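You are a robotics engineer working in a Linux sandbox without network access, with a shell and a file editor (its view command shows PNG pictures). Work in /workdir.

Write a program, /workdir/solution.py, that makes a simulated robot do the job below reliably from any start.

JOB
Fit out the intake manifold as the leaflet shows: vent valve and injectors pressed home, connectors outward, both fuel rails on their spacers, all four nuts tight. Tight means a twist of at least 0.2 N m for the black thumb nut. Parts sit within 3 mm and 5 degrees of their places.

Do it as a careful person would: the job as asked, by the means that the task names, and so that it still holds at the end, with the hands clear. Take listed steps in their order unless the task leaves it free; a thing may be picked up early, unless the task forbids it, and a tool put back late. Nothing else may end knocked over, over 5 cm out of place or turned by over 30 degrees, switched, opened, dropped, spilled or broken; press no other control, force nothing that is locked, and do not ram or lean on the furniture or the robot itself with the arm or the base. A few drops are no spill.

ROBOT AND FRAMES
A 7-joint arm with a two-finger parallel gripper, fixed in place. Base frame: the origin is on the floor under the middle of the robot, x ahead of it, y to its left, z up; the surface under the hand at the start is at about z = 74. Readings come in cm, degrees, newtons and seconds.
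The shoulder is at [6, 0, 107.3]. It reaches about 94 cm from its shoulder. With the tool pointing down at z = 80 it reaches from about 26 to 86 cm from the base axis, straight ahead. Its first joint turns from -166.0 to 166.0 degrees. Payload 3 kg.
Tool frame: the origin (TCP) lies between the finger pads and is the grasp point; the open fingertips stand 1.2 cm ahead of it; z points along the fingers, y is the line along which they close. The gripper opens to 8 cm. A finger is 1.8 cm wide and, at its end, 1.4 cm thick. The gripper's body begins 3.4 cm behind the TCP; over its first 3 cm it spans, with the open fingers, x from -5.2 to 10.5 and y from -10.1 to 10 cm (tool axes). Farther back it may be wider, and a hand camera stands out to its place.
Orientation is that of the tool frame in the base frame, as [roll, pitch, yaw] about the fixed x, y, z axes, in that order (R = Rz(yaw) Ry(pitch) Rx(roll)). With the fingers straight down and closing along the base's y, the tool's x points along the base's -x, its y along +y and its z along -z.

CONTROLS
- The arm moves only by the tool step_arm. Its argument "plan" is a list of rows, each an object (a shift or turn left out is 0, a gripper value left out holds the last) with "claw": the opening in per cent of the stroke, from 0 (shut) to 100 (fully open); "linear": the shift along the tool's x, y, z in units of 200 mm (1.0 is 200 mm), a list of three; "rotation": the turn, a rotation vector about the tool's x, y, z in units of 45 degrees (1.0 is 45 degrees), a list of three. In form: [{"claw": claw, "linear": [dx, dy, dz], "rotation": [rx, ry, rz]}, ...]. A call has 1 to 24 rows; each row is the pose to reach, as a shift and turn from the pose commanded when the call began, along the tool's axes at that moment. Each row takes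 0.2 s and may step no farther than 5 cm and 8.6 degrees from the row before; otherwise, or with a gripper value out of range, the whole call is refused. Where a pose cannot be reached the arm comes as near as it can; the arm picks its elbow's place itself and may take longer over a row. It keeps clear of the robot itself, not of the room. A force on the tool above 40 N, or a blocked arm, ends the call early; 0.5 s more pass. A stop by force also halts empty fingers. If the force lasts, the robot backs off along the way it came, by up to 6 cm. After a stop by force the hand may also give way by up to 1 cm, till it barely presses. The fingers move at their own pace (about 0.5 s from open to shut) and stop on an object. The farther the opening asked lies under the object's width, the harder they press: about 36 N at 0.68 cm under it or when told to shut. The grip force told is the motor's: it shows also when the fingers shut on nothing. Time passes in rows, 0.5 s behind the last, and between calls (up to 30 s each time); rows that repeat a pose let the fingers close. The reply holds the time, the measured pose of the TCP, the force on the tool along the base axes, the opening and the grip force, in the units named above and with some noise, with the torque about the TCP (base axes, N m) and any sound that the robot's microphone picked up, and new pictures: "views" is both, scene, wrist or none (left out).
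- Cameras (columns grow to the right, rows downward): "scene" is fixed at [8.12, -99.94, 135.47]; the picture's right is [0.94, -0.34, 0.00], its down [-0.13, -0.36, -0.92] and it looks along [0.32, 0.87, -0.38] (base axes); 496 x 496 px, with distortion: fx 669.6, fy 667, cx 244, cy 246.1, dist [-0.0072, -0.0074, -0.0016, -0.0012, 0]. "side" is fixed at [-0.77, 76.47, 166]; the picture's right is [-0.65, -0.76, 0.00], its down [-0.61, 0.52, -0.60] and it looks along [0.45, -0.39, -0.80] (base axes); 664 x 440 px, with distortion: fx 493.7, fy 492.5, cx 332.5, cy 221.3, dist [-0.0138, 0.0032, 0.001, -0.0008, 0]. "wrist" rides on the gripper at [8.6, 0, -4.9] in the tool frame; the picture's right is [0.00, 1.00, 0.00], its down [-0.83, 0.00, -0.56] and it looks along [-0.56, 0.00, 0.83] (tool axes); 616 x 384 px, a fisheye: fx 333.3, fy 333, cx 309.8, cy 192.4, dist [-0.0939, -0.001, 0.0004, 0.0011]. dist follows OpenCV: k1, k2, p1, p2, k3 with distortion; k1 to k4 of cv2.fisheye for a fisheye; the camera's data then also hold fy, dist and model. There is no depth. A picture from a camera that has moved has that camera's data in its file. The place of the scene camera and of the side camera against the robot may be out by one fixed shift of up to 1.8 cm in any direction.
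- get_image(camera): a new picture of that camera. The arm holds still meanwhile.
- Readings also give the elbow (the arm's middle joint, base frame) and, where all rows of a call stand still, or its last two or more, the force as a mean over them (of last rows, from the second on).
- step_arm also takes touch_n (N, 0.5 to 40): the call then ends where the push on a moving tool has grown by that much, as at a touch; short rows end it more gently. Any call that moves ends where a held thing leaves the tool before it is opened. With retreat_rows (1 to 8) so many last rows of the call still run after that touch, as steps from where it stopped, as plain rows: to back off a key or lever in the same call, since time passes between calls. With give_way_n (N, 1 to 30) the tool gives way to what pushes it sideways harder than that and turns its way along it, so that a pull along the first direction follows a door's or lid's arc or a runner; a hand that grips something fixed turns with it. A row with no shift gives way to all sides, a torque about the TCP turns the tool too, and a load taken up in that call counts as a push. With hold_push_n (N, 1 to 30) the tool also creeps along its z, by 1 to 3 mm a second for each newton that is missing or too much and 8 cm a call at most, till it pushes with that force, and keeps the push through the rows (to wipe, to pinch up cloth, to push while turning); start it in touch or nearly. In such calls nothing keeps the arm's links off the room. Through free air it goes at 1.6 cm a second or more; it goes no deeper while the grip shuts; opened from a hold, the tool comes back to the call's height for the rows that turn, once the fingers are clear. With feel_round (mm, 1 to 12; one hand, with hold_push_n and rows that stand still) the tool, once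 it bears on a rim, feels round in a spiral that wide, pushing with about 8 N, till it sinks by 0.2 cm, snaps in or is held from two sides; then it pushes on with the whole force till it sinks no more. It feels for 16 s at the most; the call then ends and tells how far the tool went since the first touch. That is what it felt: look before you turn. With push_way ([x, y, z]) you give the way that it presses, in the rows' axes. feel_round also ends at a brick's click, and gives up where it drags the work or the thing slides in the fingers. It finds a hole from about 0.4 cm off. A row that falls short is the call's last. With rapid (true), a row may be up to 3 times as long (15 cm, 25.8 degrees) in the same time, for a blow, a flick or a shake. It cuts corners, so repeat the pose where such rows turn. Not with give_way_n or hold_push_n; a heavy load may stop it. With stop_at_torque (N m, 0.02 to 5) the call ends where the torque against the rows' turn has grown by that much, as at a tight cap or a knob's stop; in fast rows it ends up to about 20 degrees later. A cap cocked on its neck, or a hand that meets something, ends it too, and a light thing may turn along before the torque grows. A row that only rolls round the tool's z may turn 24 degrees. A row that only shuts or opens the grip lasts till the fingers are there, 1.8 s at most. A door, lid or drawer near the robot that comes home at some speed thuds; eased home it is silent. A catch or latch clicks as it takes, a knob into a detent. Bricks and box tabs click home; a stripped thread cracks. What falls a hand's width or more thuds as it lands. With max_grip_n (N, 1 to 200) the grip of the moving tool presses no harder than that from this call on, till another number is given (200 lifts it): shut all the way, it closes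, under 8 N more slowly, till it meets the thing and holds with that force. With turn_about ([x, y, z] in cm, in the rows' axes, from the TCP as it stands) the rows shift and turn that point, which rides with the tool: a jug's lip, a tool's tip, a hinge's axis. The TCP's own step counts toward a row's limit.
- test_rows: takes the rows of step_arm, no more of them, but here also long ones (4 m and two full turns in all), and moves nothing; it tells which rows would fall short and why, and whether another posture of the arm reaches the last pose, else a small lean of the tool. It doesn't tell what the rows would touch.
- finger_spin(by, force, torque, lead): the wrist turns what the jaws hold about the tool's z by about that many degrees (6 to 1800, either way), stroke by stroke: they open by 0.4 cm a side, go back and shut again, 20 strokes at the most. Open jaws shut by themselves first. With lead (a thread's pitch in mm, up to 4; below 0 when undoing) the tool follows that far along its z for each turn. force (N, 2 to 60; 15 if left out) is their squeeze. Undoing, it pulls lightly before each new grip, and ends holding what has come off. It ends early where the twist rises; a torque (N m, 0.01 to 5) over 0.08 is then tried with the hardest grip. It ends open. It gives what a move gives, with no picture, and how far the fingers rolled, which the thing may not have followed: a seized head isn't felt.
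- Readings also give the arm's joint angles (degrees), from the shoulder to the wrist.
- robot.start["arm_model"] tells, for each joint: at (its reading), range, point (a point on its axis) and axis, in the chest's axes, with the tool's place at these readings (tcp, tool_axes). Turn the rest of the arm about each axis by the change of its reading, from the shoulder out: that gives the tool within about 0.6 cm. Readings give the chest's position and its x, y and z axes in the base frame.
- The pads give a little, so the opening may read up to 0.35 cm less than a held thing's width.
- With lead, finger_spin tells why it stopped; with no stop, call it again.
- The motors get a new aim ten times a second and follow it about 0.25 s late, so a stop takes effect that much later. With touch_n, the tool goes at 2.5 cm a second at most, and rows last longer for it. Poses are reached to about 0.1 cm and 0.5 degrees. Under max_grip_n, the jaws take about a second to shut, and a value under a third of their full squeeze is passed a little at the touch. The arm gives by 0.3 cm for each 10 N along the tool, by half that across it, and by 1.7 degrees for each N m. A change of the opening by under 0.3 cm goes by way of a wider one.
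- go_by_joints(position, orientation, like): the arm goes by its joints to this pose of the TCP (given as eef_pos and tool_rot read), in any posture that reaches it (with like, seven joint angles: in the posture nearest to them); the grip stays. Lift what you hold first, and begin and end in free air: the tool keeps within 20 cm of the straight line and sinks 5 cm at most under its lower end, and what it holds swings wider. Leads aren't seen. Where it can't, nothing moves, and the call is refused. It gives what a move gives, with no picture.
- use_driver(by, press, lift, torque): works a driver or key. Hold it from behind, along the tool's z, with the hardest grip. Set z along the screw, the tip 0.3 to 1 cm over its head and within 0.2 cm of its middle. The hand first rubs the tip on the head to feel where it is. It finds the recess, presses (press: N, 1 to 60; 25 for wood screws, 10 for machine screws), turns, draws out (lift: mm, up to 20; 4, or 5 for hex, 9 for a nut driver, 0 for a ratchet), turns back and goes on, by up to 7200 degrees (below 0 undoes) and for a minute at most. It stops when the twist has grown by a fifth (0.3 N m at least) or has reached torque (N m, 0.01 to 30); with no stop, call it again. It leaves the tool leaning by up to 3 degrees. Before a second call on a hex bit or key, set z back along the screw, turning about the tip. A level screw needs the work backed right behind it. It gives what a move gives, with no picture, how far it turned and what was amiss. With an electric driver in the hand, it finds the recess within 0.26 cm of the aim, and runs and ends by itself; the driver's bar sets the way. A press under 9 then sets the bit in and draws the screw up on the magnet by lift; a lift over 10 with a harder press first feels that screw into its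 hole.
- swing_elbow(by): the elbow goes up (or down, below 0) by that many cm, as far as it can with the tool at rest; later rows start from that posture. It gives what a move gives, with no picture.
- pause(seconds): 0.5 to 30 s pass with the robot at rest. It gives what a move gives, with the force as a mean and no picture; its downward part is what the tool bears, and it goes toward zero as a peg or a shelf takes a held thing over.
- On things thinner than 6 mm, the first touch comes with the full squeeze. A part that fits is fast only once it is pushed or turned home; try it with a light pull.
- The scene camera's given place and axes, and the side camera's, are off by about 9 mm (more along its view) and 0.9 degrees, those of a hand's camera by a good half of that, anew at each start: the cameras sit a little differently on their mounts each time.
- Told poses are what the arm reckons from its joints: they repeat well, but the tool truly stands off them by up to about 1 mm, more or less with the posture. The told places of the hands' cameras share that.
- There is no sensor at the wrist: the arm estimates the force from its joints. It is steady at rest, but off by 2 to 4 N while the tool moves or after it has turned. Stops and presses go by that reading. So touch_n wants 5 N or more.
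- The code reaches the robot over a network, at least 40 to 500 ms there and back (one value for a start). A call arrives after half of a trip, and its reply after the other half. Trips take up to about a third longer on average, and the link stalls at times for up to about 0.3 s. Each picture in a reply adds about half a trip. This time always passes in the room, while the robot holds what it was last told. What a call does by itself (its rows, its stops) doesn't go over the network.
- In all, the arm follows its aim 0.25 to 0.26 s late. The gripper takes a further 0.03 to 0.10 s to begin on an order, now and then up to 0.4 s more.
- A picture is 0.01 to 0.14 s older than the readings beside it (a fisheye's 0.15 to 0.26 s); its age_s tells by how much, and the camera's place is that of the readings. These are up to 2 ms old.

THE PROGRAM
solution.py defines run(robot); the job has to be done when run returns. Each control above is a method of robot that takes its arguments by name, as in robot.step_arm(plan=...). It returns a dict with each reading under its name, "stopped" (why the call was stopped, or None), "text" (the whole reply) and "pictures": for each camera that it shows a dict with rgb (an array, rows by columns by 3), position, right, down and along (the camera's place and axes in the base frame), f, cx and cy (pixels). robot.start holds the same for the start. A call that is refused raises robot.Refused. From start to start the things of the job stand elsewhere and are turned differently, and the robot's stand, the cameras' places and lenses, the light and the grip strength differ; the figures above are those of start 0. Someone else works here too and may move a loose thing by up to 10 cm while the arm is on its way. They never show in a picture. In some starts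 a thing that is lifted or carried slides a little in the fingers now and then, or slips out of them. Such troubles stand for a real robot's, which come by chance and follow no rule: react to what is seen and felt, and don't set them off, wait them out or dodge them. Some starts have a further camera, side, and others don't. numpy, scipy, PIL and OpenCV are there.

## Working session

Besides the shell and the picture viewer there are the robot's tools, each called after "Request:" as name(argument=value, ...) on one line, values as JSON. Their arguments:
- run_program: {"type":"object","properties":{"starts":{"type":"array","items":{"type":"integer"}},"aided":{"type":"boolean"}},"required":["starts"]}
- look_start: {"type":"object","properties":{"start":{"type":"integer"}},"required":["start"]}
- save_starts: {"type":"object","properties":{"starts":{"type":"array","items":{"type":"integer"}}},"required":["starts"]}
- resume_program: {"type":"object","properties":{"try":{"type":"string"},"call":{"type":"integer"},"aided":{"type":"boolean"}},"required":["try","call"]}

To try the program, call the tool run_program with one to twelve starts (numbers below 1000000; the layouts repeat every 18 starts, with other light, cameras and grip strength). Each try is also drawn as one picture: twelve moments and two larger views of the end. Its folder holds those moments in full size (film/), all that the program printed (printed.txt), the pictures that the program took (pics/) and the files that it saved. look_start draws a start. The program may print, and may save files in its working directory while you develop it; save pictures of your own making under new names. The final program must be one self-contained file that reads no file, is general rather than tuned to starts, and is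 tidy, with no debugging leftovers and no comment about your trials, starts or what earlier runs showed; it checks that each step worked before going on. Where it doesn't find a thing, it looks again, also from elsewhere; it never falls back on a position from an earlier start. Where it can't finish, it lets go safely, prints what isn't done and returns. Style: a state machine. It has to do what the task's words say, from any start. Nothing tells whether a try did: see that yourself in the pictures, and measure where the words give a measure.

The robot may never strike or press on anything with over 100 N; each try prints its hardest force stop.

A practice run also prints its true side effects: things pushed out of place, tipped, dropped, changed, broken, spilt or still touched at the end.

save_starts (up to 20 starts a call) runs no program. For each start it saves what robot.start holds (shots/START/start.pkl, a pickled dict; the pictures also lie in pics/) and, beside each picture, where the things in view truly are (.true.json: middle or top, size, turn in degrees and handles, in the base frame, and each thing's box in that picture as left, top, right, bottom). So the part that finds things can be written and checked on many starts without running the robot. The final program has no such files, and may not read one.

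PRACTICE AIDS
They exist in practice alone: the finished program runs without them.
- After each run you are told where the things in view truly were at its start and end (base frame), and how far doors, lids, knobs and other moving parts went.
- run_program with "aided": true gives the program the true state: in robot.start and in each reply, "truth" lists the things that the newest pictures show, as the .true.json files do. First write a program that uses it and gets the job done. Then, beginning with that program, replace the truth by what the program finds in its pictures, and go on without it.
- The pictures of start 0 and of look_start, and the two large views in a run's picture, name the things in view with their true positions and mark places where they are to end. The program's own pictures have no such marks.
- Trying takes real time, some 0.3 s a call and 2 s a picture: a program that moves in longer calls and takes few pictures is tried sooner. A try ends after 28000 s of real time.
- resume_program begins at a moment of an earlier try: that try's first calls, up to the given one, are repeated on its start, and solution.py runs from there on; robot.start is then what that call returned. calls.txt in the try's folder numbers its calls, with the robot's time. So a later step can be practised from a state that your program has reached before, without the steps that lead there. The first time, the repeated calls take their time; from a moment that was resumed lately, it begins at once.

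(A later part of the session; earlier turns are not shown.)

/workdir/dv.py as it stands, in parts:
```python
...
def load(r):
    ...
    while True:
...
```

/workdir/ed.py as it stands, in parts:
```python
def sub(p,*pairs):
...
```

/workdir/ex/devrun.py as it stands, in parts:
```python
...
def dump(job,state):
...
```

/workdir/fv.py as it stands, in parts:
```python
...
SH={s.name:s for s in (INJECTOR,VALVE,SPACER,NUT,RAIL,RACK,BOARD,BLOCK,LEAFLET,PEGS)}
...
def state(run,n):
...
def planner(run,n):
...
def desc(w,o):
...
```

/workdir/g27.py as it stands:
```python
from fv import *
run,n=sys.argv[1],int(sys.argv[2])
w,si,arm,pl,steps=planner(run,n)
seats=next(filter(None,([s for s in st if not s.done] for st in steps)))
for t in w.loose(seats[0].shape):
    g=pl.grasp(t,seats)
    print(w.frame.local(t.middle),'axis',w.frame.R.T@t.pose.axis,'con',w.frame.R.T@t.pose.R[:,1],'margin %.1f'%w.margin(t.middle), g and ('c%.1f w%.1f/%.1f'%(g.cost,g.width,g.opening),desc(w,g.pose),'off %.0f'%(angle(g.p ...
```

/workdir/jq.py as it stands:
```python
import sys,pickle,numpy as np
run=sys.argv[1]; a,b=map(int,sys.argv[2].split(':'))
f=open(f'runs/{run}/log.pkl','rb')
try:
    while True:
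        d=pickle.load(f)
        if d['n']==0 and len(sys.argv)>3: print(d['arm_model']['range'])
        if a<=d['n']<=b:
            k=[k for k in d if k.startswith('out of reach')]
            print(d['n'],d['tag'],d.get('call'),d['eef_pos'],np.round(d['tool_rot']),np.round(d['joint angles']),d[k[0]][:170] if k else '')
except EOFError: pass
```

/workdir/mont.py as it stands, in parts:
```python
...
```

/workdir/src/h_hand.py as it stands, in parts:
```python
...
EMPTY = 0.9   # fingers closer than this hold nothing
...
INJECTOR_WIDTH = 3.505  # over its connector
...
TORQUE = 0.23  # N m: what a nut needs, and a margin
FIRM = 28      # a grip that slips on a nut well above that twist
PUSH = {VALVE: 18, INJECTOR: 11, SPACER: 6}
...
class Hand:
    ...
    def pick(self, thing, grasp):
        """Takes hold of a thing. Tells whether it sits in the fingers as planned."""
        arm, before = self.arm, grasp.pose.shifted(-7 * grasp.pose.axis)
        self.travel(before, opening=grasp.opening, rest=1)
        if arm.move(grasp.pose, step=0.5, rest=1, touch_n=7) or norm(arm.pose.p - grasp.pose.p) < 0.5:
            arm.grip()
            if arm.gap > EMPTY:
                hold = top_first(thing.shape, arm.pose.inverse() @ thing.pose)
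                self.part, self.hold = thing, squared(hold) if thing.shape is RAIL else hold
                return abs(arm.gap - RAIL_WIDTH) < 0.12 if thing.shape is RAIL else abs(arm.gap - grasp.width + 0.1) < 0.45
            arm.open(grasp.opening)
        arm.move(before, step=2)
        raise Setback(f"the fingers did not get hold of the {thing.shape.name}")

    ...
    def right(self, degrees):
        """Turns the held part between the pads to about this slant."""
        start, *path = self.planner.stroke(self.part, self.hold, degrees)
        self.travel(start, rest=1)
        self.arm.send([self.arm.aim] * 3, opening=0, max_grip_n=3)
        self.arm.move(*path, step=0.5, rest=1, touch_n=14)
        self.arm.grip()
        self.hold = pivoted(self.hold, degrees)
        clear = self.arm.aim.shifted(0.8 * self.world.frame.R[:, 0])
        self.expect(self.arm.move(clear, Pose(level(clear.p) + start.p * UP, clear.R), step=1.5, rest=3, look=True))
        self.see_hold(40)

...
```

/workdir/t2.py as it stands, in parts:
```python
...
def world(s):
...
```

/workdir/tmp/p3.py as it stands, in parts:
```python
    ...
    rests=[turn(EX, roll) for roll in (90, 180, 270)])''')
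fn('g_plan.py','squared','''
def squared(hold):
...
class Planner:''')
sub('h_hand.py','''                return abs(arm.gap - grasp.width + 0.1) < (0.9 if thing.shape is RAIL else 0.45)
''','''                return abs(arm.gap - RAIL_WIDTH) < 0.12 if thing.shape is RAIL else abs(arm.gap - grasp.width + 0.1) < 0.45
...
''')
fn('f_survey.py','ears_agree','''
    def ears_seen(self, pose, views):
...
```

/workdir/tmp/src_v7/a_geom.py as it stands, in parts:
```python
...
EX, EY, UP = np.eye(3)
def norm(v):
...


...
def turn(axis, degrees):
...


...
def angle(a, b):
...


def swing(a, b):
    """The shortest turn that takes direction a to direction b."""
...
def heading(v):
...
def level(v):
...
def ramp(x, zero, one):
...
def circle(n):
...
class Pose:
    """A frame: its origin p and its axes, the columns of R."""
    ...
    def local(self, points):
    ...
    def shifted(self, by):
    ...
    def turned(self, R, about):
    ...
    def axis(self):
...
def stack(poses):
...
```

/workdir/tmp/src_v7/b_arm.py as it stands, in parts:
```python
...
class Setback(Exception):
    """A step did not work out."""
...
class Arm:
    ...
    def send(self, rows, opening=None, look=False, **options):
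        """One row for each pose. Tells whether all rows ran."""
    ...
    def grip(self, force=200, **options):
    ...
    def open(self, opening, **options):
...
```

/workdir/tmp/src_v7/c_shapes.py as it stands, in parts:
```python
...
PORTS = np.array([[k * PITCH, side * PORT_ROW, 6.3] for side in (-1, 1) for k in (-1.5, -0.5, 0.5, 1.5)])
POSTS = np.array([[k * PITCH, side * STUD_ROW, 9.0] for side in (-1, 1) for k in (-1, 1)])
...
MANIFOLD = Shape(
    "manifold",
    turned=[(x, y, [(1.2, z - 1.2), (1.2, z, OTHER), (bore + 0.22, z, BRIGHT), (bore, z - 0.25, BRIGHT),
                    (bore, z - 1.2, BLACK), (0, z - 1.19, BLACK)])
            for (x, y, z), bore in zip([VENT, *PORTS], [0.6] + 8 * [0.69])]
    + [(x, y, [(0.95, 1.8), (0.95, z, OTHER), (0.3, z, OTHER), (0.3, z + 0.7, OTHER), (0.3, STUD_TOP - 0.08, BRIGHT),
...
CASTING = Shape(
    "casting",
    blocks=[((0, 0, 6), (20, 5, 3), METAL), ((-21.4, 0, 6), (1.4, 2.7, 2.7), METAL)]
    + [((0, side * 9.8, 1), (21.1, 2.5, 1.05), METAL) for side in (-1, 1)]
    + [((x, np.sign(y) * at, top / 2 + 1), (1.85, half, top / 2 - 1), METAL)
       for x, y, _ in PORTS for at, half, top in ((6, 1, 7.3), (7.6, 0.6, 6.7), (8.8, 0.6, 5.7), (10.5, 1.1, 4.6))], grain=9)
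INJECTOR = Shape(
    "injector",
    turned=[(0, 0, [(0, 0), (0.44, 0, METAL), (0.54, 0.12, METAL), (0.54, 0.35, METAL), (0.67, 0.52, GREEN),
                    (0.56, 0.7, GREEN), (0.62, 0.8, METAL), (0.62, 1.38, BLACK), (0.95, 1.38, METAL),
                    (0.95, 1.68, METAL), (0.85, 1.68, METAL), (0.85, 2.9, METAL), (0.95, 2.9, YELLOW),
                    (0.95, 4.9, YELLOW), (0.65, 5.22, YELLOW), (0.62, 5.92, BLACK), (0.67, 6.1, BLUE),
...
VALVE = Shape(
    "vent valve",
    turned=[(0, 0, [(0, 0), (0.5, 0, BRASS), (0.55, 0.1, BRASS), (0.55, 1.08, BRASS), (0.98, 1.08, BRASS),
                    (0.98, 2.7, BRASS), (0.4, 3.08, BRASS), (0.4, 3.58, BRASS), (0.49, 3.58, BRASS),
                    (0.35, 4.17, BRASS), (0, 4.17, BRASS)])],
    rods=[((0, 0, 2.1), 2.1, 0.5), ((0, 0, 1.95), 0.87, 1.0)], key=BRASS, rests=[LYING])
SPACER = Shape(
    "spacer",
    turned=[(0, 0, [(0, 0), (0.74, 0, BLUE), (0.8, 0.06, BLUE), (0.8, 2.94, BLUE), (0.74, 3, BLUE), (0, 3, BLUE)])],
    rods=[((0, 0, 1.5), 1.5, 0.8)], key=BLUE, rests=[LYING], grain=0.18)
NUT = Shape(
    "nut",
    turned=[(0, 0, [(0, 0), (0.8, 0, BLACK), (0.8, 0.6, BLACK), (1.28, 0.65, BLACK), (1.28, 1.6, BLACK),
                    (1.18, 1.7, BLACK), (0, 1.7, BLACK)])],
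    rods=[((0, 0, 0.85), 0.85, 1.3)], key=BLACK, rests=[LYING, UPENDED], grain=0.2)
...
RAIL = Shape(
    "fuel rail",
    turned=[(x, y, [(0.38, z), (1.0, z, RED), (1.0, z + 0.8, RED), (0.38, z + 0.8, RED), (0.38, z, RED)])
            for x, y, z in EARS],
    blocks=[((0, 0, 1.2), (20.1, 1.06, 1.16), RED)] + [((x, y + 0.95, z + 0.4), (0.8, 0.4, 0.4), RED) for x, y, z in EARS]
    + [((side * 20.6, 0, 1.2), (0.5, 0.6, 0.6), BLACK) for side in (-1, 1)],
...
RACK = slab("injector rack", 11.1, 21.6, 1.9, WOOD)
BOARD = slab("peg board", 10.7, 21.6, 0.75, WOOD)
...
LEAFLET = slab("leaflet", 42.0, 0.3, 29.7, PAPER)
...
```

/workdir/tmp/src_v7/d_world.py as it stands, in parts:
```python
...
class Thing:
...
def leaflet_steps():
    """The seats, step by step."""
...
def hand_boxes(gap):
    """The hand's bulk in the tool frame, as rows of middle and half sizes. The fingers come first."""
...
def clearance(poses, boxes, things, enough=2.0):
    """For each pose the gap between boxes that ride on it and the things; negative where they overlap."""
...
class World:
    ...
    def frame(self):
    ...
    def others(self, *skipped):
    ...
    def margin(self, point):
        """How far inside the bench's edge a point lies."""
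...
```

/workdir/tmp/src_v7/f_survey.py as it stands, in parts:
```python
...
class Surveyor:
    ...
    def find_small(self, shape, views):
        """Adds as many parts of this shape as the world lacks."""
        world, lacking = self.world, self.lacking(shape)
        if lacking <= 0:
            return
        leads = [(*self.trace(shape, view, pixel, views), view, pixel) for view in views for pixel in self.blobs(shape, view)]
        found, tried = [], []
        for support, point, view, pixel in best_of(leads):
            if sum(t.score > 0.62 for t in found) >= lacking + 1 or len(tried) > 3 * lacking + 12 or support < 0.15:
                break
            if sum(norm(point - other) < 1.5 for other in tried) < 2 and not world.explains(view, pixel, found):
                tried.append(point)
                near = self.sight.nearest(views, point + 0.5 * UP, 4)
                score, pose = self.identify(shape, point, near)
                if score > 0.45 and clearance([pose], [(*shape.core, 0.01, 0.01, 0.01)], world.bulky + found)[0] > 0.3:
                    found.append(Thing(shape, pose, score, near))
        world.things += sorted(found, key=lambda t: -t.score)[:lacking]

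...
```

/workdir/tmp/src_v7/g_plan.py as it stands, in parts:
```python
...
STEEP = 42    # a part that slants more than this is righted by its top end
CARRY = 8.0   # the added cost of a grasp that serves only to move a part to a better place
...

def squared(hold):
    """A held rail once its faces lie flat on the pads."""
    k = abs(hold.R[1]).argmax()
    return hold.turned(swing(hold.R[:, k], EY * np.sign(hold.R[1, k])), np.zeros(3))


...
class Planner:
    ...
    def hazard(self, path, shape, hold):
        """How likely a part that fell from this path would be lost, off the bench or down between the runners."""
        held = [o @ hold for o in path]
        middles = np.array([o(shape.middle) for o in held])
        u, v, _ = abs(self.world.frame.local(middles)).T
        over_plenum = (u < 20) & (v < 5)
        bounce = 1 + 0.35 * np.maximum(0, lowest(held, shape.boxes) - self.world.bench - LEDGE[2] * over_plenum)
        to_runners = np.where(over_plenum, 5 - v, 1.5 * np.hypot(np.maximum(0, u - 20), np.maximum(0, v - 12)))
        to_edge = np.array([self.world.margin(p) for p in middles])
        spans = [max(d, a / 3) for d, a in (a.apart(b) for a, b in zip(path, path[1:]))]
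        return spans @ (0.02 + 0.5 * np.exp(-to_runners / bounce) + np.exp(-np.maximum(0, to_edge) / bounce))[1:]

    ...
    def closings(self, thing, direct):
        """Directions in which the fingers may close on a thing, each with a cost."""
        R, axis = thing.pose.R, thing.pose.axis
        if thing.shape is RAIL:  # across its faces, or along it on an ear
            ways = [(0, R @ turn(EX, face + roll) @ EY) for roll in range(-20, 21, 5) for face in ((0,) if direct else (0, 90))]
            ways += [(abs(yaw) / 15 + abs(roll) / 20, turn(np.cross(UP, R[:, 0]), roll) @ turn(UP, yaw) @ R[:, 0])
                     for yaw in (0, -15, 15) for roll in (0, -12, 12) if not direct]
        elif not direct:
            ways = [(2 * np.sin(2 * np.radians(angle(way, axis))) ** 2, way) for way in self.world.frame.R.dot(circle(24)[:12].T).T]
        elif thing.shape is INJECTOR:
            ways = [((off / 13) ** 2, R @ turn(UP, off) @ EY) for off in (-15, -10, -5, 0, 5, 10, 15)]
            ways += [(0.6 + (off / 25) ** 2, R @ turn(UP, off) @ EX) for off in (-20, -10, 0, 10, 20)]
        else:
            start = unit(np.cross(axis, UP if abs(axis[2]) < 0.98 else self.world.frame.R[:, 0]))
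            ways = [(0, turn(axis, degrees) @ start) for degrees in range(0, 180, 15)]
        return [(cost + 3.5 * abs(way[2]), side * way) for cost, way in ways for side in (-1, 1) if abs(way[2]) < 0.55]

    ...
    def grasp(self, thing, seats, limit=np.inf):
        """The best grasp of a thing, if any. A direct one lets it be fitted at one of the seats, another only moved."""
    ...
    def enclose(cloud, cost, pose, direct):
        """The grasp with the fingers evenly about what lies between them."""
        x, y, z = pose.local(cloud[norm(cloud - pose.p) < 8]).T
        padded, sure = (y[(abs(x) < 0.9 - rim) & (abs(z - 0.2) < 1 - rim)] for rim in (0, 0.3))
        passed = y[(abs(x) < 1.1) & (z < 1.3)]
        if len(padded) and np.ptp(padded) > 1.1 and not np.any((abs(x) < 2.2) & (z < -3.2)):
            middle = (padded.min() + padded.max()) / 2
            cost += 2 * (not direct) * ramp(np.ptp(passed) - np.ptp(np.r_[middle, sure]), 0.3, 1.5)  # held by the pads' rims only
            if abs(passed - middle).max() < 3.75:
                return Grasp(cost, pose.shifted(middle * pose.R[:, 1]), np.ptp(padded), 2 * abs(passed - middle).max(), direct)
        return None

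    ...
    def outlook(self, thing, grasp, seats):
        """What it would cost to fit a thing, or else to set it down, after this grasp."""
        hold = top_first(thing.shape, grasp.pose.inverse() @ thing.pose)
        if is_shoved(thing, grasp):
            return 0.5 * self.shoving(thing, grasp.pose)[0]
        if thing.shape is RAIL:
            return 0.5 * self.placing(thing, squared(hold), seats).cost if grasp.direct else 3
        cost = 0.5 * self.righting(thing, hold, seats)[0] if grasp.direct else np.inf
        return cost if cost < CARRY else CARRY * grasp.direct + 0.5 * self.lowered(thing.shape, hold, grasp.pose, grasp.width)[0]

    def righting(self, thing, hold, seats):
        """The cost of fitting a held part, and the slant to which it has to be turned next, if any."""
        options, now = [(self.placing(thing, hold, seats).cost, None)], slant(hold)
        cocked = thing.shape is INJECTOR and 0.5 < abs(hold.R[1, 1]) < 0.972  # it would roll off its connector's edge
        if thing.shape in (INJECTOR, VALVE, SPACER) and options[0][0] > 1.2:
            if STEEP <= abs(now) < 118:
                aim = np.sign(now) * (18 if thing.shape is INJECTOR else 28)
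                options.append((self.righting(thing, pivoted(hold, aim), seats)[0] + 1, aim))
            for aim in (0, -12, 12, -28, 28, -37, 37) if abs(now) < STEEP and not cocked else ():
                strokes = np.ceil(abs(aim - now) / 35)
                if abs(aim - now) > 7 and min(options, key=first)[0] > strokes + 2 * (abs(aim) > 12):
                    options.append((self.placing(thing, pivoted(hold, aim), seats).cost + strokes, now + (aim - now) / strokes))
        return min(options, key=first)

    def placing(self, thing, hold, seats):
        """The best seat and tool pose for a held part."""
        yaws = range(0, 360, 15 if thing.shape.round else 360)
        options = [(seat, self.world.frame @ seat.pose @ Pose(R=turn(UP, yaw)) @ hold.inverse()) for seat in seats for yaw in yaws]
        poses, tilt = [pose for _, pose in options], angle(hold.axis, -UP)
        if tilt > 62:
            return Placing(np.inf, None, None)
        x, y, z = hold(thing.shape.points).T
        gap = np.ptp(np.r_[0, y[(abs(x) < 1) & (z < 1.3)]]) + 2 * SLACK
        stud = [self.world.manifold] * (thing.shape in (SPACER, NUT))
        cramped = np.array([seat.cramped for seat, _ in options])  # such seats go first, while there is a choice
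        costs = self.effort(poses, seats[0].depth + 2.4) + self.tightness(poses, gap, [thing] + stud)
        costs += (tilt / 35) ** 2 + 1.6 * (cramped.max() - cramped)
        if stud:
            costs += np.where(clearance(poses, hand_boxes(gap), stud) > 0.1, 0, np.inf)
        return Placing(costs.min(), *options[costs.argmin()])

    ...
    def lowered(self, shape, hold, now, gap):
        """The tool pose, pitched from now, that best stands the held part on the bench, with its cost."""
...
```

```bash
cd /workdir && cat > md.py <<'E'
# my own rough drop model, for weighing carrying lanes
from dv import *
import mujoco
from scipy.spatial.transform import Rotation as Ro
def geoms(shape,pose=Pose()):
    s=''; q=Ro.from_matrix(pose.R).as_quat()[[3,0,1,2]]
    for r in shape.solids:
        p=pose(r[:3])/100
        s+='<geom type="%s" pos="%g %g %g" quat="%g %g %g %g" size="%s"/>'%('cylinder' if r[6] else 'box',*p,*q,'%g %g'%(r[6]/100,r[5]/100) if r[6] else '%g %g %g'%tuple(r[3:6]/100))
    return s
def model(shape,stage):
    fixed=geoms(CASTING)+geoms(MANIFOLD)+''.join(geoms(s.shape,s.pose) for st in leaflet_steps()[:stage] for s in st)
    fixed+=''.join('<geom type="box" pos="%g 0 .005" size=".025 .13 .005"/>'%x for x in (-.11,.11))
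    g=geoms(shape) if shape is not NUT else '<geom type="cylinder" pos="0 0 .003" size=".008 .003"/><geom type="cylinder" pos="0 0 .0115" size=".013 .0055"/>'
    return mujoco.MjModel.from_xml_string(f'''<mujoco><option timestep="0.001" cone="elliptic"/><default><geom condim="6" friction="0.6 0.002 0.0001" solref="0.004 1" density="2000"/></default>
<worldbody><geom type="box" pos="0 .08 -.05" size=".6 .30 .05"/>{fixed}<body><freejoint/>{g}</body></worldbody></mujoco>''')
rng=np.random.default_rng(0)
def drop(m,shape,pose,vel):
    d=mujoco.MjData(m); d.qpos[:3]=pose.p/100; d.qpos[3:]=Ro.from_matrix(pose.R).as_quat()[[3,0,1,2]]; d.qvel[:3]=vel/100+rng.normal(size=3)*.03; d.qvel[3:]=rng.normal(size=3)*2
    mujoco.mj_step(m,d,1500); u,v,z=d.xipos[1]*100
    return 'floor' if z<-1 else 'gap' if abs(u)<20 and abs(v)<11 and z<9 else 'ok'
if __name__=='__main__':
  for shape,stage,name,Rs in ((INJECTOR,1,'upright',[turn(EY,a)@turn(UP,b) for a in(-20,0,20) for b in(0,180)]),(INJECTOR,1,'lying u',[turn(EY,a)@turn(UP,b) for a in(-90,90) for b in(0,180)]),
      (INJECTOR,1,'lying v',[turn(UP,90)@turn(EY,a)@turn(UP,b) for a in(-90,90) for b in(0,180)]),(SPACER,2,'spacer',[turn(EY,a) for a in(-10,2,10)]),(NUT,4,'nut',[turn(EY,a) for a in(-10,2,10)]))[int(sys.argv[1]):int(sys.argv[2])]:
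    m=model(shape,stage); out=[]
    for v,z in ((0,10.3),(0,14.6),(3,10.3),(3,14.6),(7.8,15.3),(10.2,8 if shape is INJECTOR else 15),(-15,1),(-15,2.5),(-15,8),(-15,14),(-18,2.5),(-18,8),(16,8),(19,8)):
        c=collections.Counter()
        for k in range(36):
            R=Rs[k%len(Rs)]; u=rng.uniform(-18,18) if z>11 or abs(v)>5 else rng.uniform(-18,0)
            o=Pose(np.array([u,v,0])-R@shape.core,R); o=o.shifted((z-o(shape.points)[:,2].min())*UP)
            c[drop(m,shape,o,np.array([rng.choice([-13,13]),0,0]))]+=1
        out.append('v%g/z%g:%d+%d'%(v,z,100*c['gap']/36,100*c['floor']/36))
    print(name,' '.join(out))
E
time (python3 md.py 0 3 > tmp/o1 & python3 md.py 3 5 > tmp/o2; wait); cat tmp/o1 tmp/o2
```

```text
upright v0/z10.3:0+0 v0/z14.6:8+0 v3/z10.3:13+0 v3/z14.6:8+0 v7.8/z15.3:30+0 v10.2/z8:38+0 v-15/z1:0+0 v-15/z2.5:0+0 v-15/z8:0+0 v-15/z14:0+8 v-18/z2.5:0+22 v-18/z8:0+8 v16/z8:0+0 v19/z8:0+0
lying u v0/z10.3:0+0 v0/z14.6:5+0 v3/z10.3:0+0 v3/z14.6:11+0 v7.8/z15.3:41+0 v10.2/z8:41+2 v-15/z1:0+0 v-15/z2.5:0+0 v-15/z8:0+0 v-15/z14:0+2 v-18/z2.5:0+0 v-18/z8:0+5 v16/z8:0+0 v19/z8:0+0
lying v v0/z10.3:0+0 v0/z14.6:0+0 v3/z10.3:0+0 v3/z14.6:2+0 v7.8/z15.3:47+0 v10.2/z8:66+13 v-15/z1:0+0 v-15/z2.5:0+0 v-15/z8:0+0 v-15/z14:0+0 v-18/z2.5:0+0 v-18/z8:0+0 v16/z8:0+0 v19/z8:0+0
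spacer v0/z10.3:0+0 v0/z14.6:2+0 v3/z10.3:13+0 v3/z14.6:11+0 v7.8/z15.3:72+0 v10.2/z15:38+0 v-15/z1:0+2 v-15/z2.5:0+5 v-15/z8:0+5 v-15/z14:0+5 v-18/z2.5:0+0 v-18/z8:0+0 v16/z8:0+0 v19/z8:0+0
nut v0/z10.3:0+0 v0/z14.6:0+0 v3/z10.3:5+0 v3/z14.6:13+0 v7.8/z15.3:72+2 v10.2/z15:13+2 v-15/z1:0+0 v-15/z2.5:0+0 v-15/z8:0+0 v-15/z14:0+8 v-18/z2.5:0+0 v-18/z8:0+11 v16/z8:0+0 v19/z8:0+0WARNING: Nan, Inf or huge value in QACC at DOF 0. The simulation is unstable. Time = 0.8690.


real	0m32.492s
user	0m55.667s
sys	0m0.128s
```

```bash
cd /workdir && cat > md2.py <<'E'
from md import *
from fv import planner,desc
import pickle
out=[]
for shape,stage,Rs,z in ((INJECTOR,1,[turn(EY,a)@turn(UP,b) for a in(-20,0,20) for b in(0,180)],11),(SPACER,2,[turn(EY,a) for a in(-10,2,10)],15.5),(NUT,4,[turn(EY,a) for a in(-10,2,10)],15.5)):
    m=model(shape,stage); k=0; n=0
    while k<30:
        n+=1
        R=Rs[n%len(Rs)]; u=rng.choice(PORTS[:,0] if shape is INJECTOR else POSTS[:,0])+rng.normal(); v=rng.uniform(3,10 if shape is INJECTOR else 8)*rng.choice([-1,1])
        o=Pose(np.array([u,v,0])-R@shape.core,R); o=o.shifted((z-o(shape.points)[:,2].min())*UP)
        d=mujoco.MjData(m); d.qpos[:3]=o.p/100; d.qpos[3:]=Ro.from_matrix(o.R).as_quat()[[3,0,1,2]]; d.qvel[:3]=[0,.1*np.sign(v),0]+rng.normal(size=3)*.03; d.qvel[3:]=rng.normal(size=3)*2
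        mujoco.mj_step(m,d,2000); e=Pose(d.qpos[:3]*100,Ro.from_quat(d.qpos[3:][[1,2,3,0]]).as_matrix()); c=e(shape.core)
        if abs(c[0])<21 and abs(c[1])<12.3 and 0<c[2]<9: out.append((shape.name,stage,e.p,e.R)); k+=1
    print(shape.name,k,n)
pickle.dump(out,open('tmp/gaps.pkl','wb'))
E
python3 md2.py; cat > md3.py <<'E'
from fv import *
import time
G=pickle.load(open('tmp/gaps.pkl','rb'))
w,si,arm,pl,steps=planner('032_start134',300)
rng=np.random.default_rng(1)
for name,stage,p,R in G[int(sys.argv[1]):int(sys.argv[2])]:
    sh=SH[name]; w.things=w.things[:2]+[t for t in w.things if t.shape in(LEAFLET,RACK,BOARD)]
    t=Thing(sh,w.frame@Pose(p,R))
    w.things+=[Thing(s.shape,w.frame@s.pose,seat=s) for st in steps[:stage] for s in st]+[Thing(s.shape,w.frame@s.pose,seat=s) for s in steps[stage] if rng.random()<.45 and norm(level(s.pose.p-p))>4]+[t]
    t0=time.time(); g=pl.grasp(t,[])
    print(name[:3],w.frame.local(t.middle).round(1),'t%.0f top%.1f'%(angle(t.pose.axis,UP),Pose(p,R)(sh.points)[:,2].max()),g and 'c%.1f w%.1f %s'%(g.cost,g.width,desc(w,g.pose)),'%.0fs'%(time.time()-t0))
E
python3 md3.py 0 15 > tmp/o1 & python3 md3.py 15 30 > tmp/o2; wait; cat tmp/o1 tmp/o2;  python3 md3.py 30 42 > tmp/o1 & python3 md3.py 60 72 > tmp/o2; wait; cat tmp/o1 tmp/o2
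```

```text
injector 30 119
spacer 30 37
nut 30 64
inj [-0.1  9.4  2.9] t90 top3.9 None 6s
inj [ 9.2 -6.6  3.9] t155 top7.4 None 7s
inj [-13.4   9.4   3. ] t94 top4.2 None 5s
inj [-0.1  8.5  2.9] t90 top4.0 None 6s
inj [-13.3 -11.3   4.1] t126 top6.8 c13.9 w2.2 [-15.1 -11.3   7. ] h149 p19 r0 8s
inj [ -2.6 -11.1   2.9] t90 top3.9 c9.2 w3.7 [ -2.1 -12.7   3.6] h104 p0 r0 1s
inj [8.8 8.1 7.2] t97 top8.7 c10.8 w1.8 [6.3 9.1 8.7] h135 p0 r0 2s
inj [-8.2 -7.5  6.7] t100 top8.8 c11.1 w1.9 [-6.9 -8.5  8.6] h135 p0 r0 2s
inj [-11.4   9.7   4.9] t121 top6.4 c13.1 w1.9 [-14.1   9.5   6.3] h-165 p9 r0 4s
inj [  0.8 -11.4   4.4] t119 top5.9 c10.2 w1.9 [ -0.8 -11.5   5.9] h15 p0 r0 1s
inj [-13.2   9.5   3.8] t90 top5.7 None 6s
inj [  8.2 -11.4   2.9] t90 top3.9 c9.8 w3.6 [  8.6 -13.8   3. ] h90 p-29 r0 1s
inj [-20.    9.5   4.2] t134 top7.4 c10.7 w2.0 [-21.   11.7   3.3] h135 p9 r0 3s
inj [13.5  5.7  9.3] t81 top11.3 c9.5 w1.7 [13.   5.  10.7] h104 p-9 r0 1s
inj [-0.5  8.6  2.9] t90 top4.0 None 5s
inj [13.9 -8.3  3.9] t156 top7.5 c15.9 w1.9 [13.9 -8.4  7.6] h0 p0 r0 7s
inj [9.  6.2 3.7] t148 top7.2 None 6s
inj [-8.4  7.9  6.4] t98 top8.5 c10.3 w1.8 [-7. 10.  8.] h60 p0 r0 1s
inj [13.4  7.2  4. ] t130 top7.1 None 7s
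inj [-0.7  6.2  2.8] t121 top4.4 None 5s
inj [-15.3  -7.9   8.1] t66 top10.0 c10.2 w2.3 [-15.6  -9.    8.7] h-135 p0 r0 1s
inj [ -1.7 -11.3   2.9] t90 top3.9 c12.0 w3.5 [ -2.  -13.2   3.4] h90 p0 r0 3s
inj [-9.2  8.   8.6] t57 top10.8 c10.5 w2.3 [-9.4  8.3 10.5] h-135 p-29 r0 2s
inj [-9.   6.7  9.1] t77 top10.9 c10.6 w3.3 [-9.5  6.9 10.6] h-180 p-19 r0 2s
inj [ -0.9 -11.6   2.9] t90 top3.9 c14.7 w5.4 [ -1.1 -13.    3.9] h104 p-19 r0 7s
inj [-0.7 11.1  2.9] t90 top4.0 c11.8 w1.3 [-0.8 13.1  3.5] h104 p19 r0 3s
inj [ 8.1 -7.2  8.6] t50 top11.0 c11.2 w2.2 [10.3 -7.  10.7] h-180 p19 r0 3s
inj [13.8  9.1  3.8] t90 top5.7 None 6s
inj [-13.3   6.4   3.9] t151 top7.3 None 7s
inj [0.5 6.3 1.7] t90 top3.6 None 3s
spa [10.6  5.3  1.8] t90 top2.6 None 2s
spa [ 9.6 -9.9  2.9] t90 top3.7 None 2s
spa [-6.7  8.   8.4] t136 top10.0 c10.3 w2.2 [-6.6  8.5  9.1] h-119 p-9 r0 1s
spa [-9.4 -8.5  2.8] t90 top3.6 None 2s
spa [ 8.8 10.   2.9] t90 top3.7 None 2s
spa [12.8  6.3  3.3] t22 top4.9 None 5s
spa [13.5  6.5  3.3] t32 top5.0 None 3s
spa [8.9 0.7 1.8] t90 top2.6 None 2s
spa [-10.3  -9.9   2.9] t90 top3.7 None 2s
spa [14.   6.1  1.7] t41 top3.3 None 2s
spa [13.9 -6.1  2.5] t172 top4.0 None 4s
spa [12.4 -6.2  1.8] t90 top2.6 None 2s
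nut [-13.8   6.3   2.9] t90 top4.2 None 2s
nut [-9.1 -6.4  2.5] t113 top3.8 None 2s
nut [13.3 -6.3  2.9] t70 top4.4 None 2s
nut [ 8.7 12.1  2.9] t180 top3.8 None 2s
nut [-13.3  11.3   2.9] t180 top3.7 None 2s
nut [13.3 -9.1  3.2] t50 top4.7 None 3s
nut [ 9.  -6.5  2.5] t140 top3.6 None 3s
nut [ 6.7 -6.7  8.6] t90 top9.9 None 2s
nut [10.4 -5.8  2.2] t50 top3.6 None 2s
nut [13.3 -6.3  2.9] t93 top4.2 None 2s
nut [8.8 9.1 2.9] t180 top3.7 None 3s
nut [ 9.3 -5.7  2.5] t103 top3.8 None 2s
```

```bash
cd /workdir && python3 ls.py 032_start132 452:484 v | cut -c1-200; python3 jq.py 032_start132 456:470; python3 ls.py 032_start132 580:600 v | cut -c1-220
```

```text
  #452 1 {max_grip_n: 200} p=[23.3 -6.28 76.0] F=[.2 -.7 1.1] gap=2.51/23
  #453 4 p=[23.27 -6.28 79.0] F=[1.0 .0 -.8] gap=2.51/23
== RIGHT nut t=1244
== FIT nut t=1244
placing c2.0 [11.18 -7.8 12.8] [11.1 -7.8 14.8] h91 p49 r0
  #454 22 p=[35.8 2.89 92.24] F=[-.7 2.1 3.7] gap=2.51/23
  #455 3 p=[33.15 2.93 92.74] F=[-.9 2.0 4.7] gap=2.51/23
  #456 5P p=[33.16 2.89 91.33] F=[-1.3 2.7 4.3] gap=2.51/23
hold .81 [-.19 .03 .08] slant -49.9 [.08 .66] at [11.1 -7.7 16.1] t1 TRUE [.07 -.01 -.03] t0 y39.0/75
line up [. . .] [.1 .65]
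  #457 3 p=[33.13 2.85 90.89] F=[-1.0 2.3 4.9] gap=2.51/23
line err [.04 .04 .01] [-.14 -.34 -.16]
  #458 10 {touch_n: 5} p=[33.15 2.86 89.69] F=[-.1 -.3 -1.4] gap=2.51/24
home True [.06 .05 .81]
  #459 1 p=[33.15 2.86 89.69] F=[.1 -.6 -1.7] gap=3.41/0
  #460 4 p=[37.32 2.89 93.22] F=[.2 -.9 -.8] gap=3.41/0
== TIGHTEN nut t=1260
  #461 12 p=[33.2 2.91 91.22] F=[-1.2 -2.5 .2] gap=3.91/0
  #462 6 {touch_n: 7} p=[33.22 2.9 89.92] F=[-.8 -.6 -.5] gap=3.91/0 {out of reach approached as far as the arm can: "row 4 (row 4: the arm would meet the robots body; 
SETBACK out of reach, approached as far as the arm can
== RECOVER nut t=1266
  #463 3 p=[33.13 2.89 93.92] F=[-1.1 1.3 .1] gap=3.91/0
== CHECK nut t=1268
  #464 go_by_joints p=[35.52 -.5 97.98] F=[-4.8 -2.5 6.4] gap=3.91/0
  #465 5P p=[35.55 -.4 98.03] F=[-4.7 -2.7 6.2] gap=8.00/0
  #466 go_by_joints p=[37.55 3.3 97.95] F=[.0 1.3 -.5] gap=8.00/0
  #467 5P p=[37.55 3.31 97.94] F=[.2 1.1 -.4] gap=8.00/0
check .79 [. -. .5] [.4 .4 -.] at [11.2 -7.8 14.1] t1 TRUE [-.01 -.06 -.04] t0 y40.0/90
== TIGHTEN nut t=1280
  #468 9 p=[33.11 2.85 91.27] F=[-1.2 .8 .8] gap=3.84/0
  #469 6 {touch_n: 7} p=[33.14 2.9 88.75] F=[-.2 .8 -.2] gap=3.84/0
  #470 finger_spin {by: 1800 force: 15 torque: .23 lead: 1.0} p=[33.19 2.86 88.62] F=[-.9 -2.1 3.6] gap=3.94/0 {fingers rolled: 658.0 strokes: 8}
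spun False 658.0 None [.04 .02 -.06]
  #471 1 p=[33.19 2.85 88.62] F=[-.8 -2.1 3.5] gap=3.94/0
  #472 2 p=[33.18 2.84 88.62] F=[-.7 -1.7 3.5] gap=3.94/0
  #473 finger_spin {by: 1800 force: 15 torque: .23 lead: 1.0} p=[33.23 2.77 88.32] F=[-2.4 -1.4 6.0] gap=3.94/0 {fingers rolled: 663.0 strokes: 10}
spun False 663.0 None [.08 -.07 -.36]
  #474 1 p=[33.23 2.77 88.32] F=[-2.4 -1.4 6.1] gap=3.94/0
  #475 2 p=[33.07 2.85 88.72] F=[-3.1 -1.3 6.1] gap=3.94/0
  #476 finger_spin {by: np.float64(1555.0051286673715) force: 15 torque: .23 lead: 1.0} p=[33.21 2.77 88.48] F=[-1.5 -1.0 6.1] gap=4.03/0 {fingers rolled: 744.0 strokes: 
spun False 744.0 None [.06 -.07 -.2]
  #477 1 p=[33.21 2.77 88.48] F=[-1.5 -.9 6.0] gap=3.91/0
  #478 2 p=[33.13 2.89 88.69] F=[-2.4 -1.2 5.4] gap=3.91/0
  #479 finger_spin {by: np.float64(811.0051286673715) force: 28 torque: .23 lead: 1.0} p=[33.16 2.82 88.67] F=[-.1 1.0 -.8] gap=4.00/0 the twist at the wrist rose to th
spun True 103.0 the twist at the wrist rose to the torque asked for [.01 -.02 -.01]
  #480 1 p=[33.16 2.82 88.67] F=[-.2 1.1 -.8] gap=3.88/0
  #481 2 p=[33.17 2.82 88.67] F=[-.1 .9 -.9] gap=3.88/0
  #482 1 p=[33.17 2.81 88.67] F=[.0 .9 -.6] gap=3.88/0
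  #483 1 {max_grip_n: 28} p=[33.17 2.82 88.67] F=[.0 1.4 -.5] gap=2.48/23
  #484 10 p=[33.17 2.89 88.63] F=[5.4 3.5 -4.8] gap=2.54/23
456 FIT step_arm [33.16, 2.89, 91.33] [ 180.  -50. -178.] [-26.   2.  30. 144.   2.  84.   2.] 
457 FIT step_arm [33.13, 2.85, 90.89] [ 179.  -50. -178.] [-26.   2.  30. 145.   2.  83.   2.] 
458 FIT step_arm [33.15, 2.86, 89.69] [ 179.  -50. -178.] [-26.   4.  30. 145.   1.  81.   3.] 
459 FIT step_arm [33.15, 2.86, 89.69] [ 179.  -50. -178.] [-26.   5.  30. 145.   1.  81.   2.] 
460 FIT step_arm [37.32, 2.89, 93.22] [ 179.  -50. -178.] [-25.   6.  29. 136.   0.  89.   3.] 
461 TIGHTEN step_arm [33.2, 2.91, 91.22] [ 180.    0. -180.] [ 50. -50. -59. 174. -55.  54.  43.] 
462 TIGHTEN step_arm [33.22, 2.9, 89.92] [ 180.    0. -180.] [ 52. -49. -63. 174. -59.  52.  44.] row 4 (row 4: the arm would meet the robot's body; short by 0.7 cm and 0.0 degrees)
463 RECOVER step_arm [33.13, 2.89, 93.92] [ 180.    0. -180.] [ 49. -57. -56. 172. -52.  62.  42.] 
464 CHECK go_by_joints [35.52, -0.5, 97.98] [-180.   11.  -54.] [  -4.  -35.   -1.  165.    9.   57. -136.] 
465 CHECK step_arm [35.55, -0.4, 98.03] [180.  10. -54.] [  -4.  -35.   -1.  165.    9.   57. -136.] 
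466 CHECK go_by_joints [37.55, 3.3, 97.95] [-180.  -34. -174.] [  5. -11.   1. 143.   0.  82.  -0.] 
467 CHECK step_arm [37.55, 3.31, 97.94] [ 180.  -34. -174.] [  5. -11.   1. 143.   0.  82.  -0.] 
468 TIGHTEN step_arm [33.11, 2.85, 91.27] [ 180.   -0. -180.] [-46. -63.  69. 172.  65.  66. -38.] 
469 TIGHTEN step_arm [33.14, 2.9, 88.75] [ 180.   -0. -180.] [-48. -60.  75. 172.  71.  62. -39.] 
470 TIGHTEN finger_spin [33.19, 2.86, 88.62] [ 180.   -0. -118.] [-41. -45.  65. 174.  59.  48. -94.] 

  #580 4 p=[33.12 25.15 93.63] F=[1.9 2.1 -5.2] gap=3.88/0
== CHECK nut t=2215
  #581 go_by_joints p=[34.12 21.25 97.97] F=[-.8 -1.2 -.4] gap=3.88/0
  #582 5P p=[34.01 21.18 98.02] F=[-.3 -1.8 -.5] gap=7.97/0
  #583 14P p=[36.35 28.22 97.91] F=[1.0 2.8 -4.3] gap=7.97/0
check .72 [.02 -.01 -.07] [-.2 -.4 .] at [-11.2 -7.8 13.6] t0
== CHOOSE nut t=2224
== CHECK nut t=2224
  #584 14P p=[34.03 21.16 98.04] F=[-1.5 .2 .9] gap=7.97/0
  #585 14P p=[36.33 28.24 97.94] F=[1.8 2.2 -4.2] gap=7.97/0
check .74 [.02 -.03 -.1] [. -. .1] at [-11.2 -7.8 13.6] t0
== TIGHTEN nut t=2231
  #586 9 p=[33.11 25.17 91.25] F=[-.5 -.8 -2.1] gap=3.84/0
  #587 6 {touch_n: 7} p=[33.1 25.18 88.71] F=[1.1 1.2 .6] gap=3.84/0
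  #588 finger_spin {by: np.float64(727.3663335937886) force: 28 torque: .23 lead: 1.0} p=[33.14 25.16 88.71] F=[1.2 .4 -.6] gap=3.91/0 the twist at the wrist rose to th
spun True 2.0 the twist at the wrist rose to the torque asked for [-.02 -.04 .03]
  #589 1 p=[33.14 25.16 88.71] F=[1.1 .4 -.6] gap=3.91/0
  #590 2 p=[33.14 25.16 88.71] F=[1.1 .5 -.6] gap=3.91/0
  #591 1 p=[33.14 25.16 88.71] F=[1.0 .5 -.7] gap=3.91/0
  #592 1 {max_grip_n: 28} p=[33.14 25.16 88.71] F=[1.5 .3 -.8] gap=2.51/23
  #593 10 p=[33.15 25.23 88.71] F=[4.0 2.9 -7.8] gap=2.48/23
  #594 1 p=[33.15 25.23 88.7] F=[2.9 2.7 -7.8] gap=3.88/0
  #595 4 p=[33.13 25.22 93.68] F=[3.3 3.0 -7.5] gap=3.88/0
== CHECK nut t=2255
  #596 go_by_joints p=[34.07 21.19 98.0] F=[-1.1 -.7 2.9] gap=3.88/0
  #597 5P p=[34.07 21.18 98.0] F=[-1.0 -.6 2.9] gap=8.00/0
  #598 14P p=[36.36 28.17 97.83] F=[2.5 3.6 -1.3] gap=8.00/0
check .73 [.04 .01 -.11] [-.2 -.3 .1] at [-11.2 -7.8 13.5] t0
== CHOOSE nut t=2265
== CHECK nut t=2265
  #599 11P p=[45.2 23.09 98.05] F=[1.5 2.0 -1.7] gap=8.00/0
  #600 10P p=[52.52 27.4 97.89] F=[2.3 4.0 -2.8] gap=8.00/0
check .72 [-.01 .04 -.14] [.4 -.6 .1] at [-11.2 7.8 13.5] t1 TRUE [.03 -.02 -.05] t0 y-10.0/-90
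== TIGHTEN nut t=2271
```

```bash
cd /workdir && python3 - <<'E'
from ed import *
sub('h_hand.py','''            arm.grip()
            if arm.gap > EMPTY:
                hold =''','''            arm.grip(LIGHT)  # slowly first, lest the thing swing round and flick a neighbour away
            arm.grip()
            if arm.gap > EMPTY:
                hold =''',
'''FIRM = 28 ''','''LIGHT = 3      # a grip in which a part can turn
FIRM = 28 ''',
'''        self.arm.send([self.arm.aim] * 3, opening=0, max_grip_n=3)
''','''        if 0.05 < INJECTOR_WIDTH - self.arm.width < 0.9:
            raise Setback("the injector is about to roll out of the fingers")
        self.arm.send([self.arm.aim] * 3, opening=0, max_grip_n=LIGHT)
''')
sub('g_plan.py','''np.ptp(np.r_[middle, sure]), 0.3, 1.5)''','''np.ptp(np.r_[middle, sure]), 0.2, 0.9)''',
'''            if STEEP <= abs(now) < 118:''','''            if STEEP <= abs(now) < 118 and not propped:''',
'''        if thing.shape in (INJECTOR, VALVE, SPACER) and options[0][0] > 1.2:''',
'''        propped = thing.shape is INJECTOR and hold.R[2, 1] > 0.45             # its connector would catch on the ledge
        if thing.shape in (INJECTOR, VALVE, SPACER) and options[0][0] > 1.2:''',
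'''            costs += np.where(clearance(poses, hand_boxes(gap), stud) > 0.1, 0, np.inf)''',
'''            costs += np.where(clearance(poses, hand_boxes(gap), stud) > 0.1, ways - ways.min(), np.inf)''',
'''        if stud:
''','''        if stud:
            ways = norm(stack(poses)[0] - thing.middle) / 25
''',
'''5 - v, 1.5 * np.hypot''','''5 - v, 2.5 * np.hypot''')
E
python3 g27.py 032_start133 265; python3 g27.py 032_start133 224;  python3 g27.py 032_start134 230; grep -h -B1 "'max_grip_n': 3}" runs/0{16,28,32}*/log.txt | grep -v max_grip | grep -o "gap=[0-9./]*" | python3 -c "
import sys,collections
print(sorted(collections.Counter(round(float(a)+.0013*float(b),2) for a,b in (l[4:].split('/') for l in sys.stdin)).items()))"
```

```text
[-13.43 -16.43   0.97] axis [-0.38  0.92 -0.  ] con [ 0.91  0.38 -0.17] margin 5.1 ('c10.1 w1.9/3.4', '[-13.1 -19.2   1.5] h119 p-9 r0', 'off 8', array([0.42, 0.05, 0.61]))
[-39.28   1.41   0.91] axis [-0.02  1.   -0.  ] con [ 0.99  0.02 -0.15] margin 19.2 ('c8.5 w6.6/8.0', '[-40.1   1.4   1.4] h-180 p0 r0', 'off 89', array([ 0.4 , -0.06,  3.3 ]))
[-17.23 -15.52   0.98] axis [-0.71  0.7  -0.  ] con [ 0.69  0.7  -0.18] margin 6.0 None
[-13.43 -16.43   0.97] axis [-0.38  0.92 -0.  ] con [ 0.91  0.38 -0.17] margin 5.1 ('c10.1 w1.9/3.4', '[-13.1 -19.2   1.5] h119 p-9 r0', 'off 8', array([0.42, 0.05, 0.61]))
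[-39.28   1.41   0.91] axis [-0.02  1.   -0.  ] con [ 0.99  0.02 -0.15] margin 19.2 ('c8.5 w6.6/8.0', '[-40.1   1.4   1.4] h-180 p0 r0', 'off 89', array([ 0.4 , -0.06,  3.3 ]))
[-17.23 -15.52   0.98] axis [-0.71  0.7  -0.  ] con [ 0.69  0.7  -0.18] margin 6.0 None
[43.46  9.71  1.46] axis [ 0.65 -0.55  0.52] con [ 0.4  -0.34 -0.85] margin 15.5 ('c2.0 w1.9/3.4', '[43.5  9.6  2.5] h139 p-19 r0', 'off 0', array([ 0.  , -0.  ,  3.95]))
[-12.21 -14.82   0.94] axis [0.88 0.48 0.  ] con [-0.47  0.86 -0.17] margin 6.7 ('c10.0 w6.6/8.0', '[-11.8 -15.5   1.5] h104 p-9 r0', 'off 76', array([-0.39, -0.07,  3.3 ]))
[-24.69  12.05   0.91] axis [ 0.17 -0.98 -0.  ] con [-0.97 -0.17 -0.18] margin 33.5 ('c9.7 w1.9/3.4', '[-24.2  14.    1.5] h-75 p0 r0', 'off 5', array([ 0.39, -0.07,  1.5 ]))
[-14.07  14.72   0.96] axis [-0.83  0.56 -0.  ] con [-0.56 -0.81 -0.18] margin 31.2 ('c12.1 w4.8/6.2', '[-14.   15.3   1.5] h-75 p-9 r0', 'off 41', array([-0.45,  0.25,  3.58]))
[-26.39  -0.45  11.87] axis [-0.72 -0.44  0.54] con [-0.43 -0.32 -0.84] margin 21.0 ('c2.0 w1.9/3.4', '[-26.5  -0.5  12.9] h-147 p19 r2', 'off 0', array([0.  , 0.  , 3.95]))
[(1.52, 1), (1.53, 3), (1.54, 1), (1.57, 2), (1.58, 1), (1.59, 1), (1.82, 1), (1.83, 7), (1.84, 1), (1.85, 4), (1.86, 3), (1.87, 3), (3.4, 1), (3.43, 1), (3.46, 2), (3.47, 1), (3.48, 11), (3.49, 24), (3.5, 52), (3.51, 58), (3.52, 15), (3.53, 17), (3.54, 9), (3.55, 1), (3.57, 5), (3.58, 8), (3.59, 9)]
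```

```bash
cd /workdir && python3 - <<'E'
from ed import *
sub('g_plan.py','''            ways = [(2 * np.sin(2 * np.radians(angle(way, axis))) ** 2, way) for way in self.world.frame.R.dot(circle(24)[:12].T).T]
''','''            yaws = np.r_[heading(self.world.frame.R[:, 0]) + np.arange(0, 180, 15), heading(axis), heading(axis) + 90]
            ways = [(2 * abs(np.sin(2 * np.radians(angle(way, axis)))), way) for way in (turn(UP, yaw) @ EX for yaw in yaws)]
''',
'''        return cost if cost < CARRY else CARRY * grasp.direct + 0.5 * self.lowered(thing.shape, hold, grasp.pose, grasp.width)[0]
''','''        if cost >= CARRY:
            cost = CARRY * grasp.direct + 0.5 * self.lowered(thing.shape, hold, grasp.pose, grasp.width)[0]
        before, after = clearance([thing.pose, grasp.pose @ squared(thing.shape, hold)], thing.shape.boxes, self.world.others(thing), 0.0)
        return cost + 3 * ramp(before - after, 0.2, 0.6)  # the fingers would swing it into a neighbour
''',
'''def squared(hold):
    """A held rail once its faces lie flat on the pads."""
    k = abs(hold.R[1]).argmax()
    return hold.turned(swing(hold.R[:, k], EY * np.sign(hold.R[1, k])), np.zeros(3))
''','''def squared(shape, hold):
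    """A held part once its faces, its ends or its flanks lie flat on the pads."""
    k = abs(hold.R[1]).argmax()
    across = hold.R[:, k] * np.sign(hold.R[1, k]) if shape is RAIL or k == 2 else EY - hold.axis * hold.axis[1]
    return hold.turned(swing(across, EY), np.zeros(3))
''',
'''self.placing(thing, squared(hold), seats)''','''self.placing(thing, squared(RAIL, hold), seats)''')
sub('h_hand.py','squared(hold) if','squared(RAIL, hold) if')
sub('f_survey.py','''                if score > 0.45 and clearance([pose], [(*shape.core, 0.01, 0.01, 0.01)], world.bulky + found)[0] > 0.3:
''','''                room = clearance([pose], [(*shape.core, 0.01, 0.01, 0.01)], world.bulky + found)[0]
                if score > 0.45 and min(room, world.margin(pose(shape.core))) > 0.3:
''')
E
grep -n "def swing" -A6 src/a_geom.py; python3 g27.py 032_start133 265;  python3 g27.py 032_start134 230; cat g26.py | head -30; python3 - <<'E'
from fv import *
w,si,m,_=state('032_start139',680)
print([w.margin(w.frame([u,v,0])) for u,v in((-60.5,13.1),(-61.6,12.6),(-60.7,-7),(0,-20),(0,-21),(0,-22))])
E
```

```text
46:def swing(a, b):
47-    """The shortest turn that takes direction a to direction b."""
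48-    axis = np.cross(a, b)
49-    return turn(axis if norm(axis) > 1e-9 else np.cross(a, [0.6, 0.7, 0.4]), angle(a, b))
50-
51-
52-def heading(v):
[-13.43 -16.43   0.97] axis [-0.38  0.92 -0.  ] con [ 0.91  0.38 -0.17] margin 5.1 ('c10.8 w1.3/2.8', '[-13.  -19.7   1.3] h112 p0 r0', 'off -0', array([ 0.19, -0.03,  0.15]))
[-39.28   1.41   0.91] axis [-0.02  1.   -0.  ] con [ 0.99  0.02 -0.15] margin 19.2 ('c8.5 w6.6/8.0', '[-40.1   1.4   1.4] h-178 p0 r0', 'off 90', array([ 0.4 , -0.06,  3.3 ]))
[-17.23 -15.52   0.98] axis [-0.71  0.7  -0.  ] con [ 0.69  0.7  -0.18] margin 6.0 None
[-12.21 -14.82   0.94] axis [0.88 0.48 0.  ] con [-0.47  0.86 -0.17] margin 6.7 ('c10.5 w6.6/8.0', '[-11.8 -15.5   1.5] h105 p-9 r0', 'off 76', array([-0.39, -0.07,  3.3 ]))
[-24.69  12.05   0.91] axis [ 0.17 -0.98 -0.  ] con [-0.97 -0.17 -0.18] margin 33.5 ('c9.4 w1.9/3.4', '[-24.2  14.    1.5] h-79 p0 r0', 'off 0', array([ 0.39, -0.07,  1.5 ]))
[-14.07  14.72   0.96] axis [-0.83  0.56 -0.  ] con [-0.56 -0.81 -0.18] margin 31.2 ('c12.8 w4.5/7.0', '[-13.5  15.4   1.5] h-89 p-9 r0', 'off 56', array([-0.38, -0.15,  3.18]))
[-26.39  -0.45  11.87] axis [-0.72 -0.44  0.54] con [-0.43 -0.32 -0.84] margin 21.0 ('c2.0 w1.9/3.4', '[-26.5  -0.5  12.9] h-147 p19 r2', 'off 0', array([0.  , 0.  , 3.95]))
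from fv import *
import time
w,si,arm,pl,steps=planner('028_start121',420)
t=w.loose(INJECTOR)[0]
F=[f for f in pk('runs/028_start121/fits.pkl') if f[1]=='confirm'][-1]; t.pose=Pose(F[3],F[4])
t0=time.time(); g=pl.grasp(t,[s for s in steps[1] if not s.done]); print(time.time()-t0, g and (g.cost,g.width,g.opening,desc(w,g.pose)))
for n in (44,50,52):
    w,si,arm,pl,steps=planner('028_start108',n)
    t=min(w.loose(INJECTOR),key=lambda t:norm(t.middle-arm.pose.p))
    goal=pl.viewpoint(t.middle,27,-70,17); r=pl.leap(goal,*((t,arm.pose.inverse()@t.pose) if n==44 else (None,None))); print(n,arm.joints,r and (r[0].p,r[1]))
for n in (252,282,355):
    w,si,arm,pl,steps=planner('028_start114',n)
    t=min(w.fitted(INJECTOR),key=lambda t:norm(t.middle-arm.pose.p)); up=t.pose
    try:
        gap,g=pl.straddling([(o,[up@p for p in P]) for o,P in CONNECTOR_GRIPS],[t]); r=pl.leap(g.shifted(2.5*UP),None,None); print(n,gap,desc(w,g),arm.chain.inverse([g]),r and (r[0].p,r[1]))
    except Setback as e: print(n,w.frame.local(t.middle),e)
w,si,arm,pl,steps=planner('028_start114',601); r=pl.leap(Pose([33.14,2.79,91.1],hand_down(0)),None,None); print(r and (r[0].p,r[1]))
w,si,arm,pl,steps=planner('028_start108',52); t=min(w.loose(INJECTOR),key=lambda t:norm(t.middle-arm.pose.p))
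goal=pl.viewpoint(t.middle,27,-70,17)
for more in (0,6,15):
    q,s=pl.chain.inverse([goal.shifted(more*UP)]); P=np.linspace(arm.joints,q[0],40); p,R=pl.chain.forward(P)[:2]
    print(q,s,pl.laden_room(list(map(Pose,p,R)),8,None,None).min(),pl.arm_room(P).min(),norm(p - np.linspace(p[0], p[-1], 40)).max(),p[:,2].min()-p[0,2])
[-1.5000016866257968, -2.6000030587024856, -1.7000006588745677, 1.4999992930016326, 0.5000000186678839, -0.5000011630122421]
```

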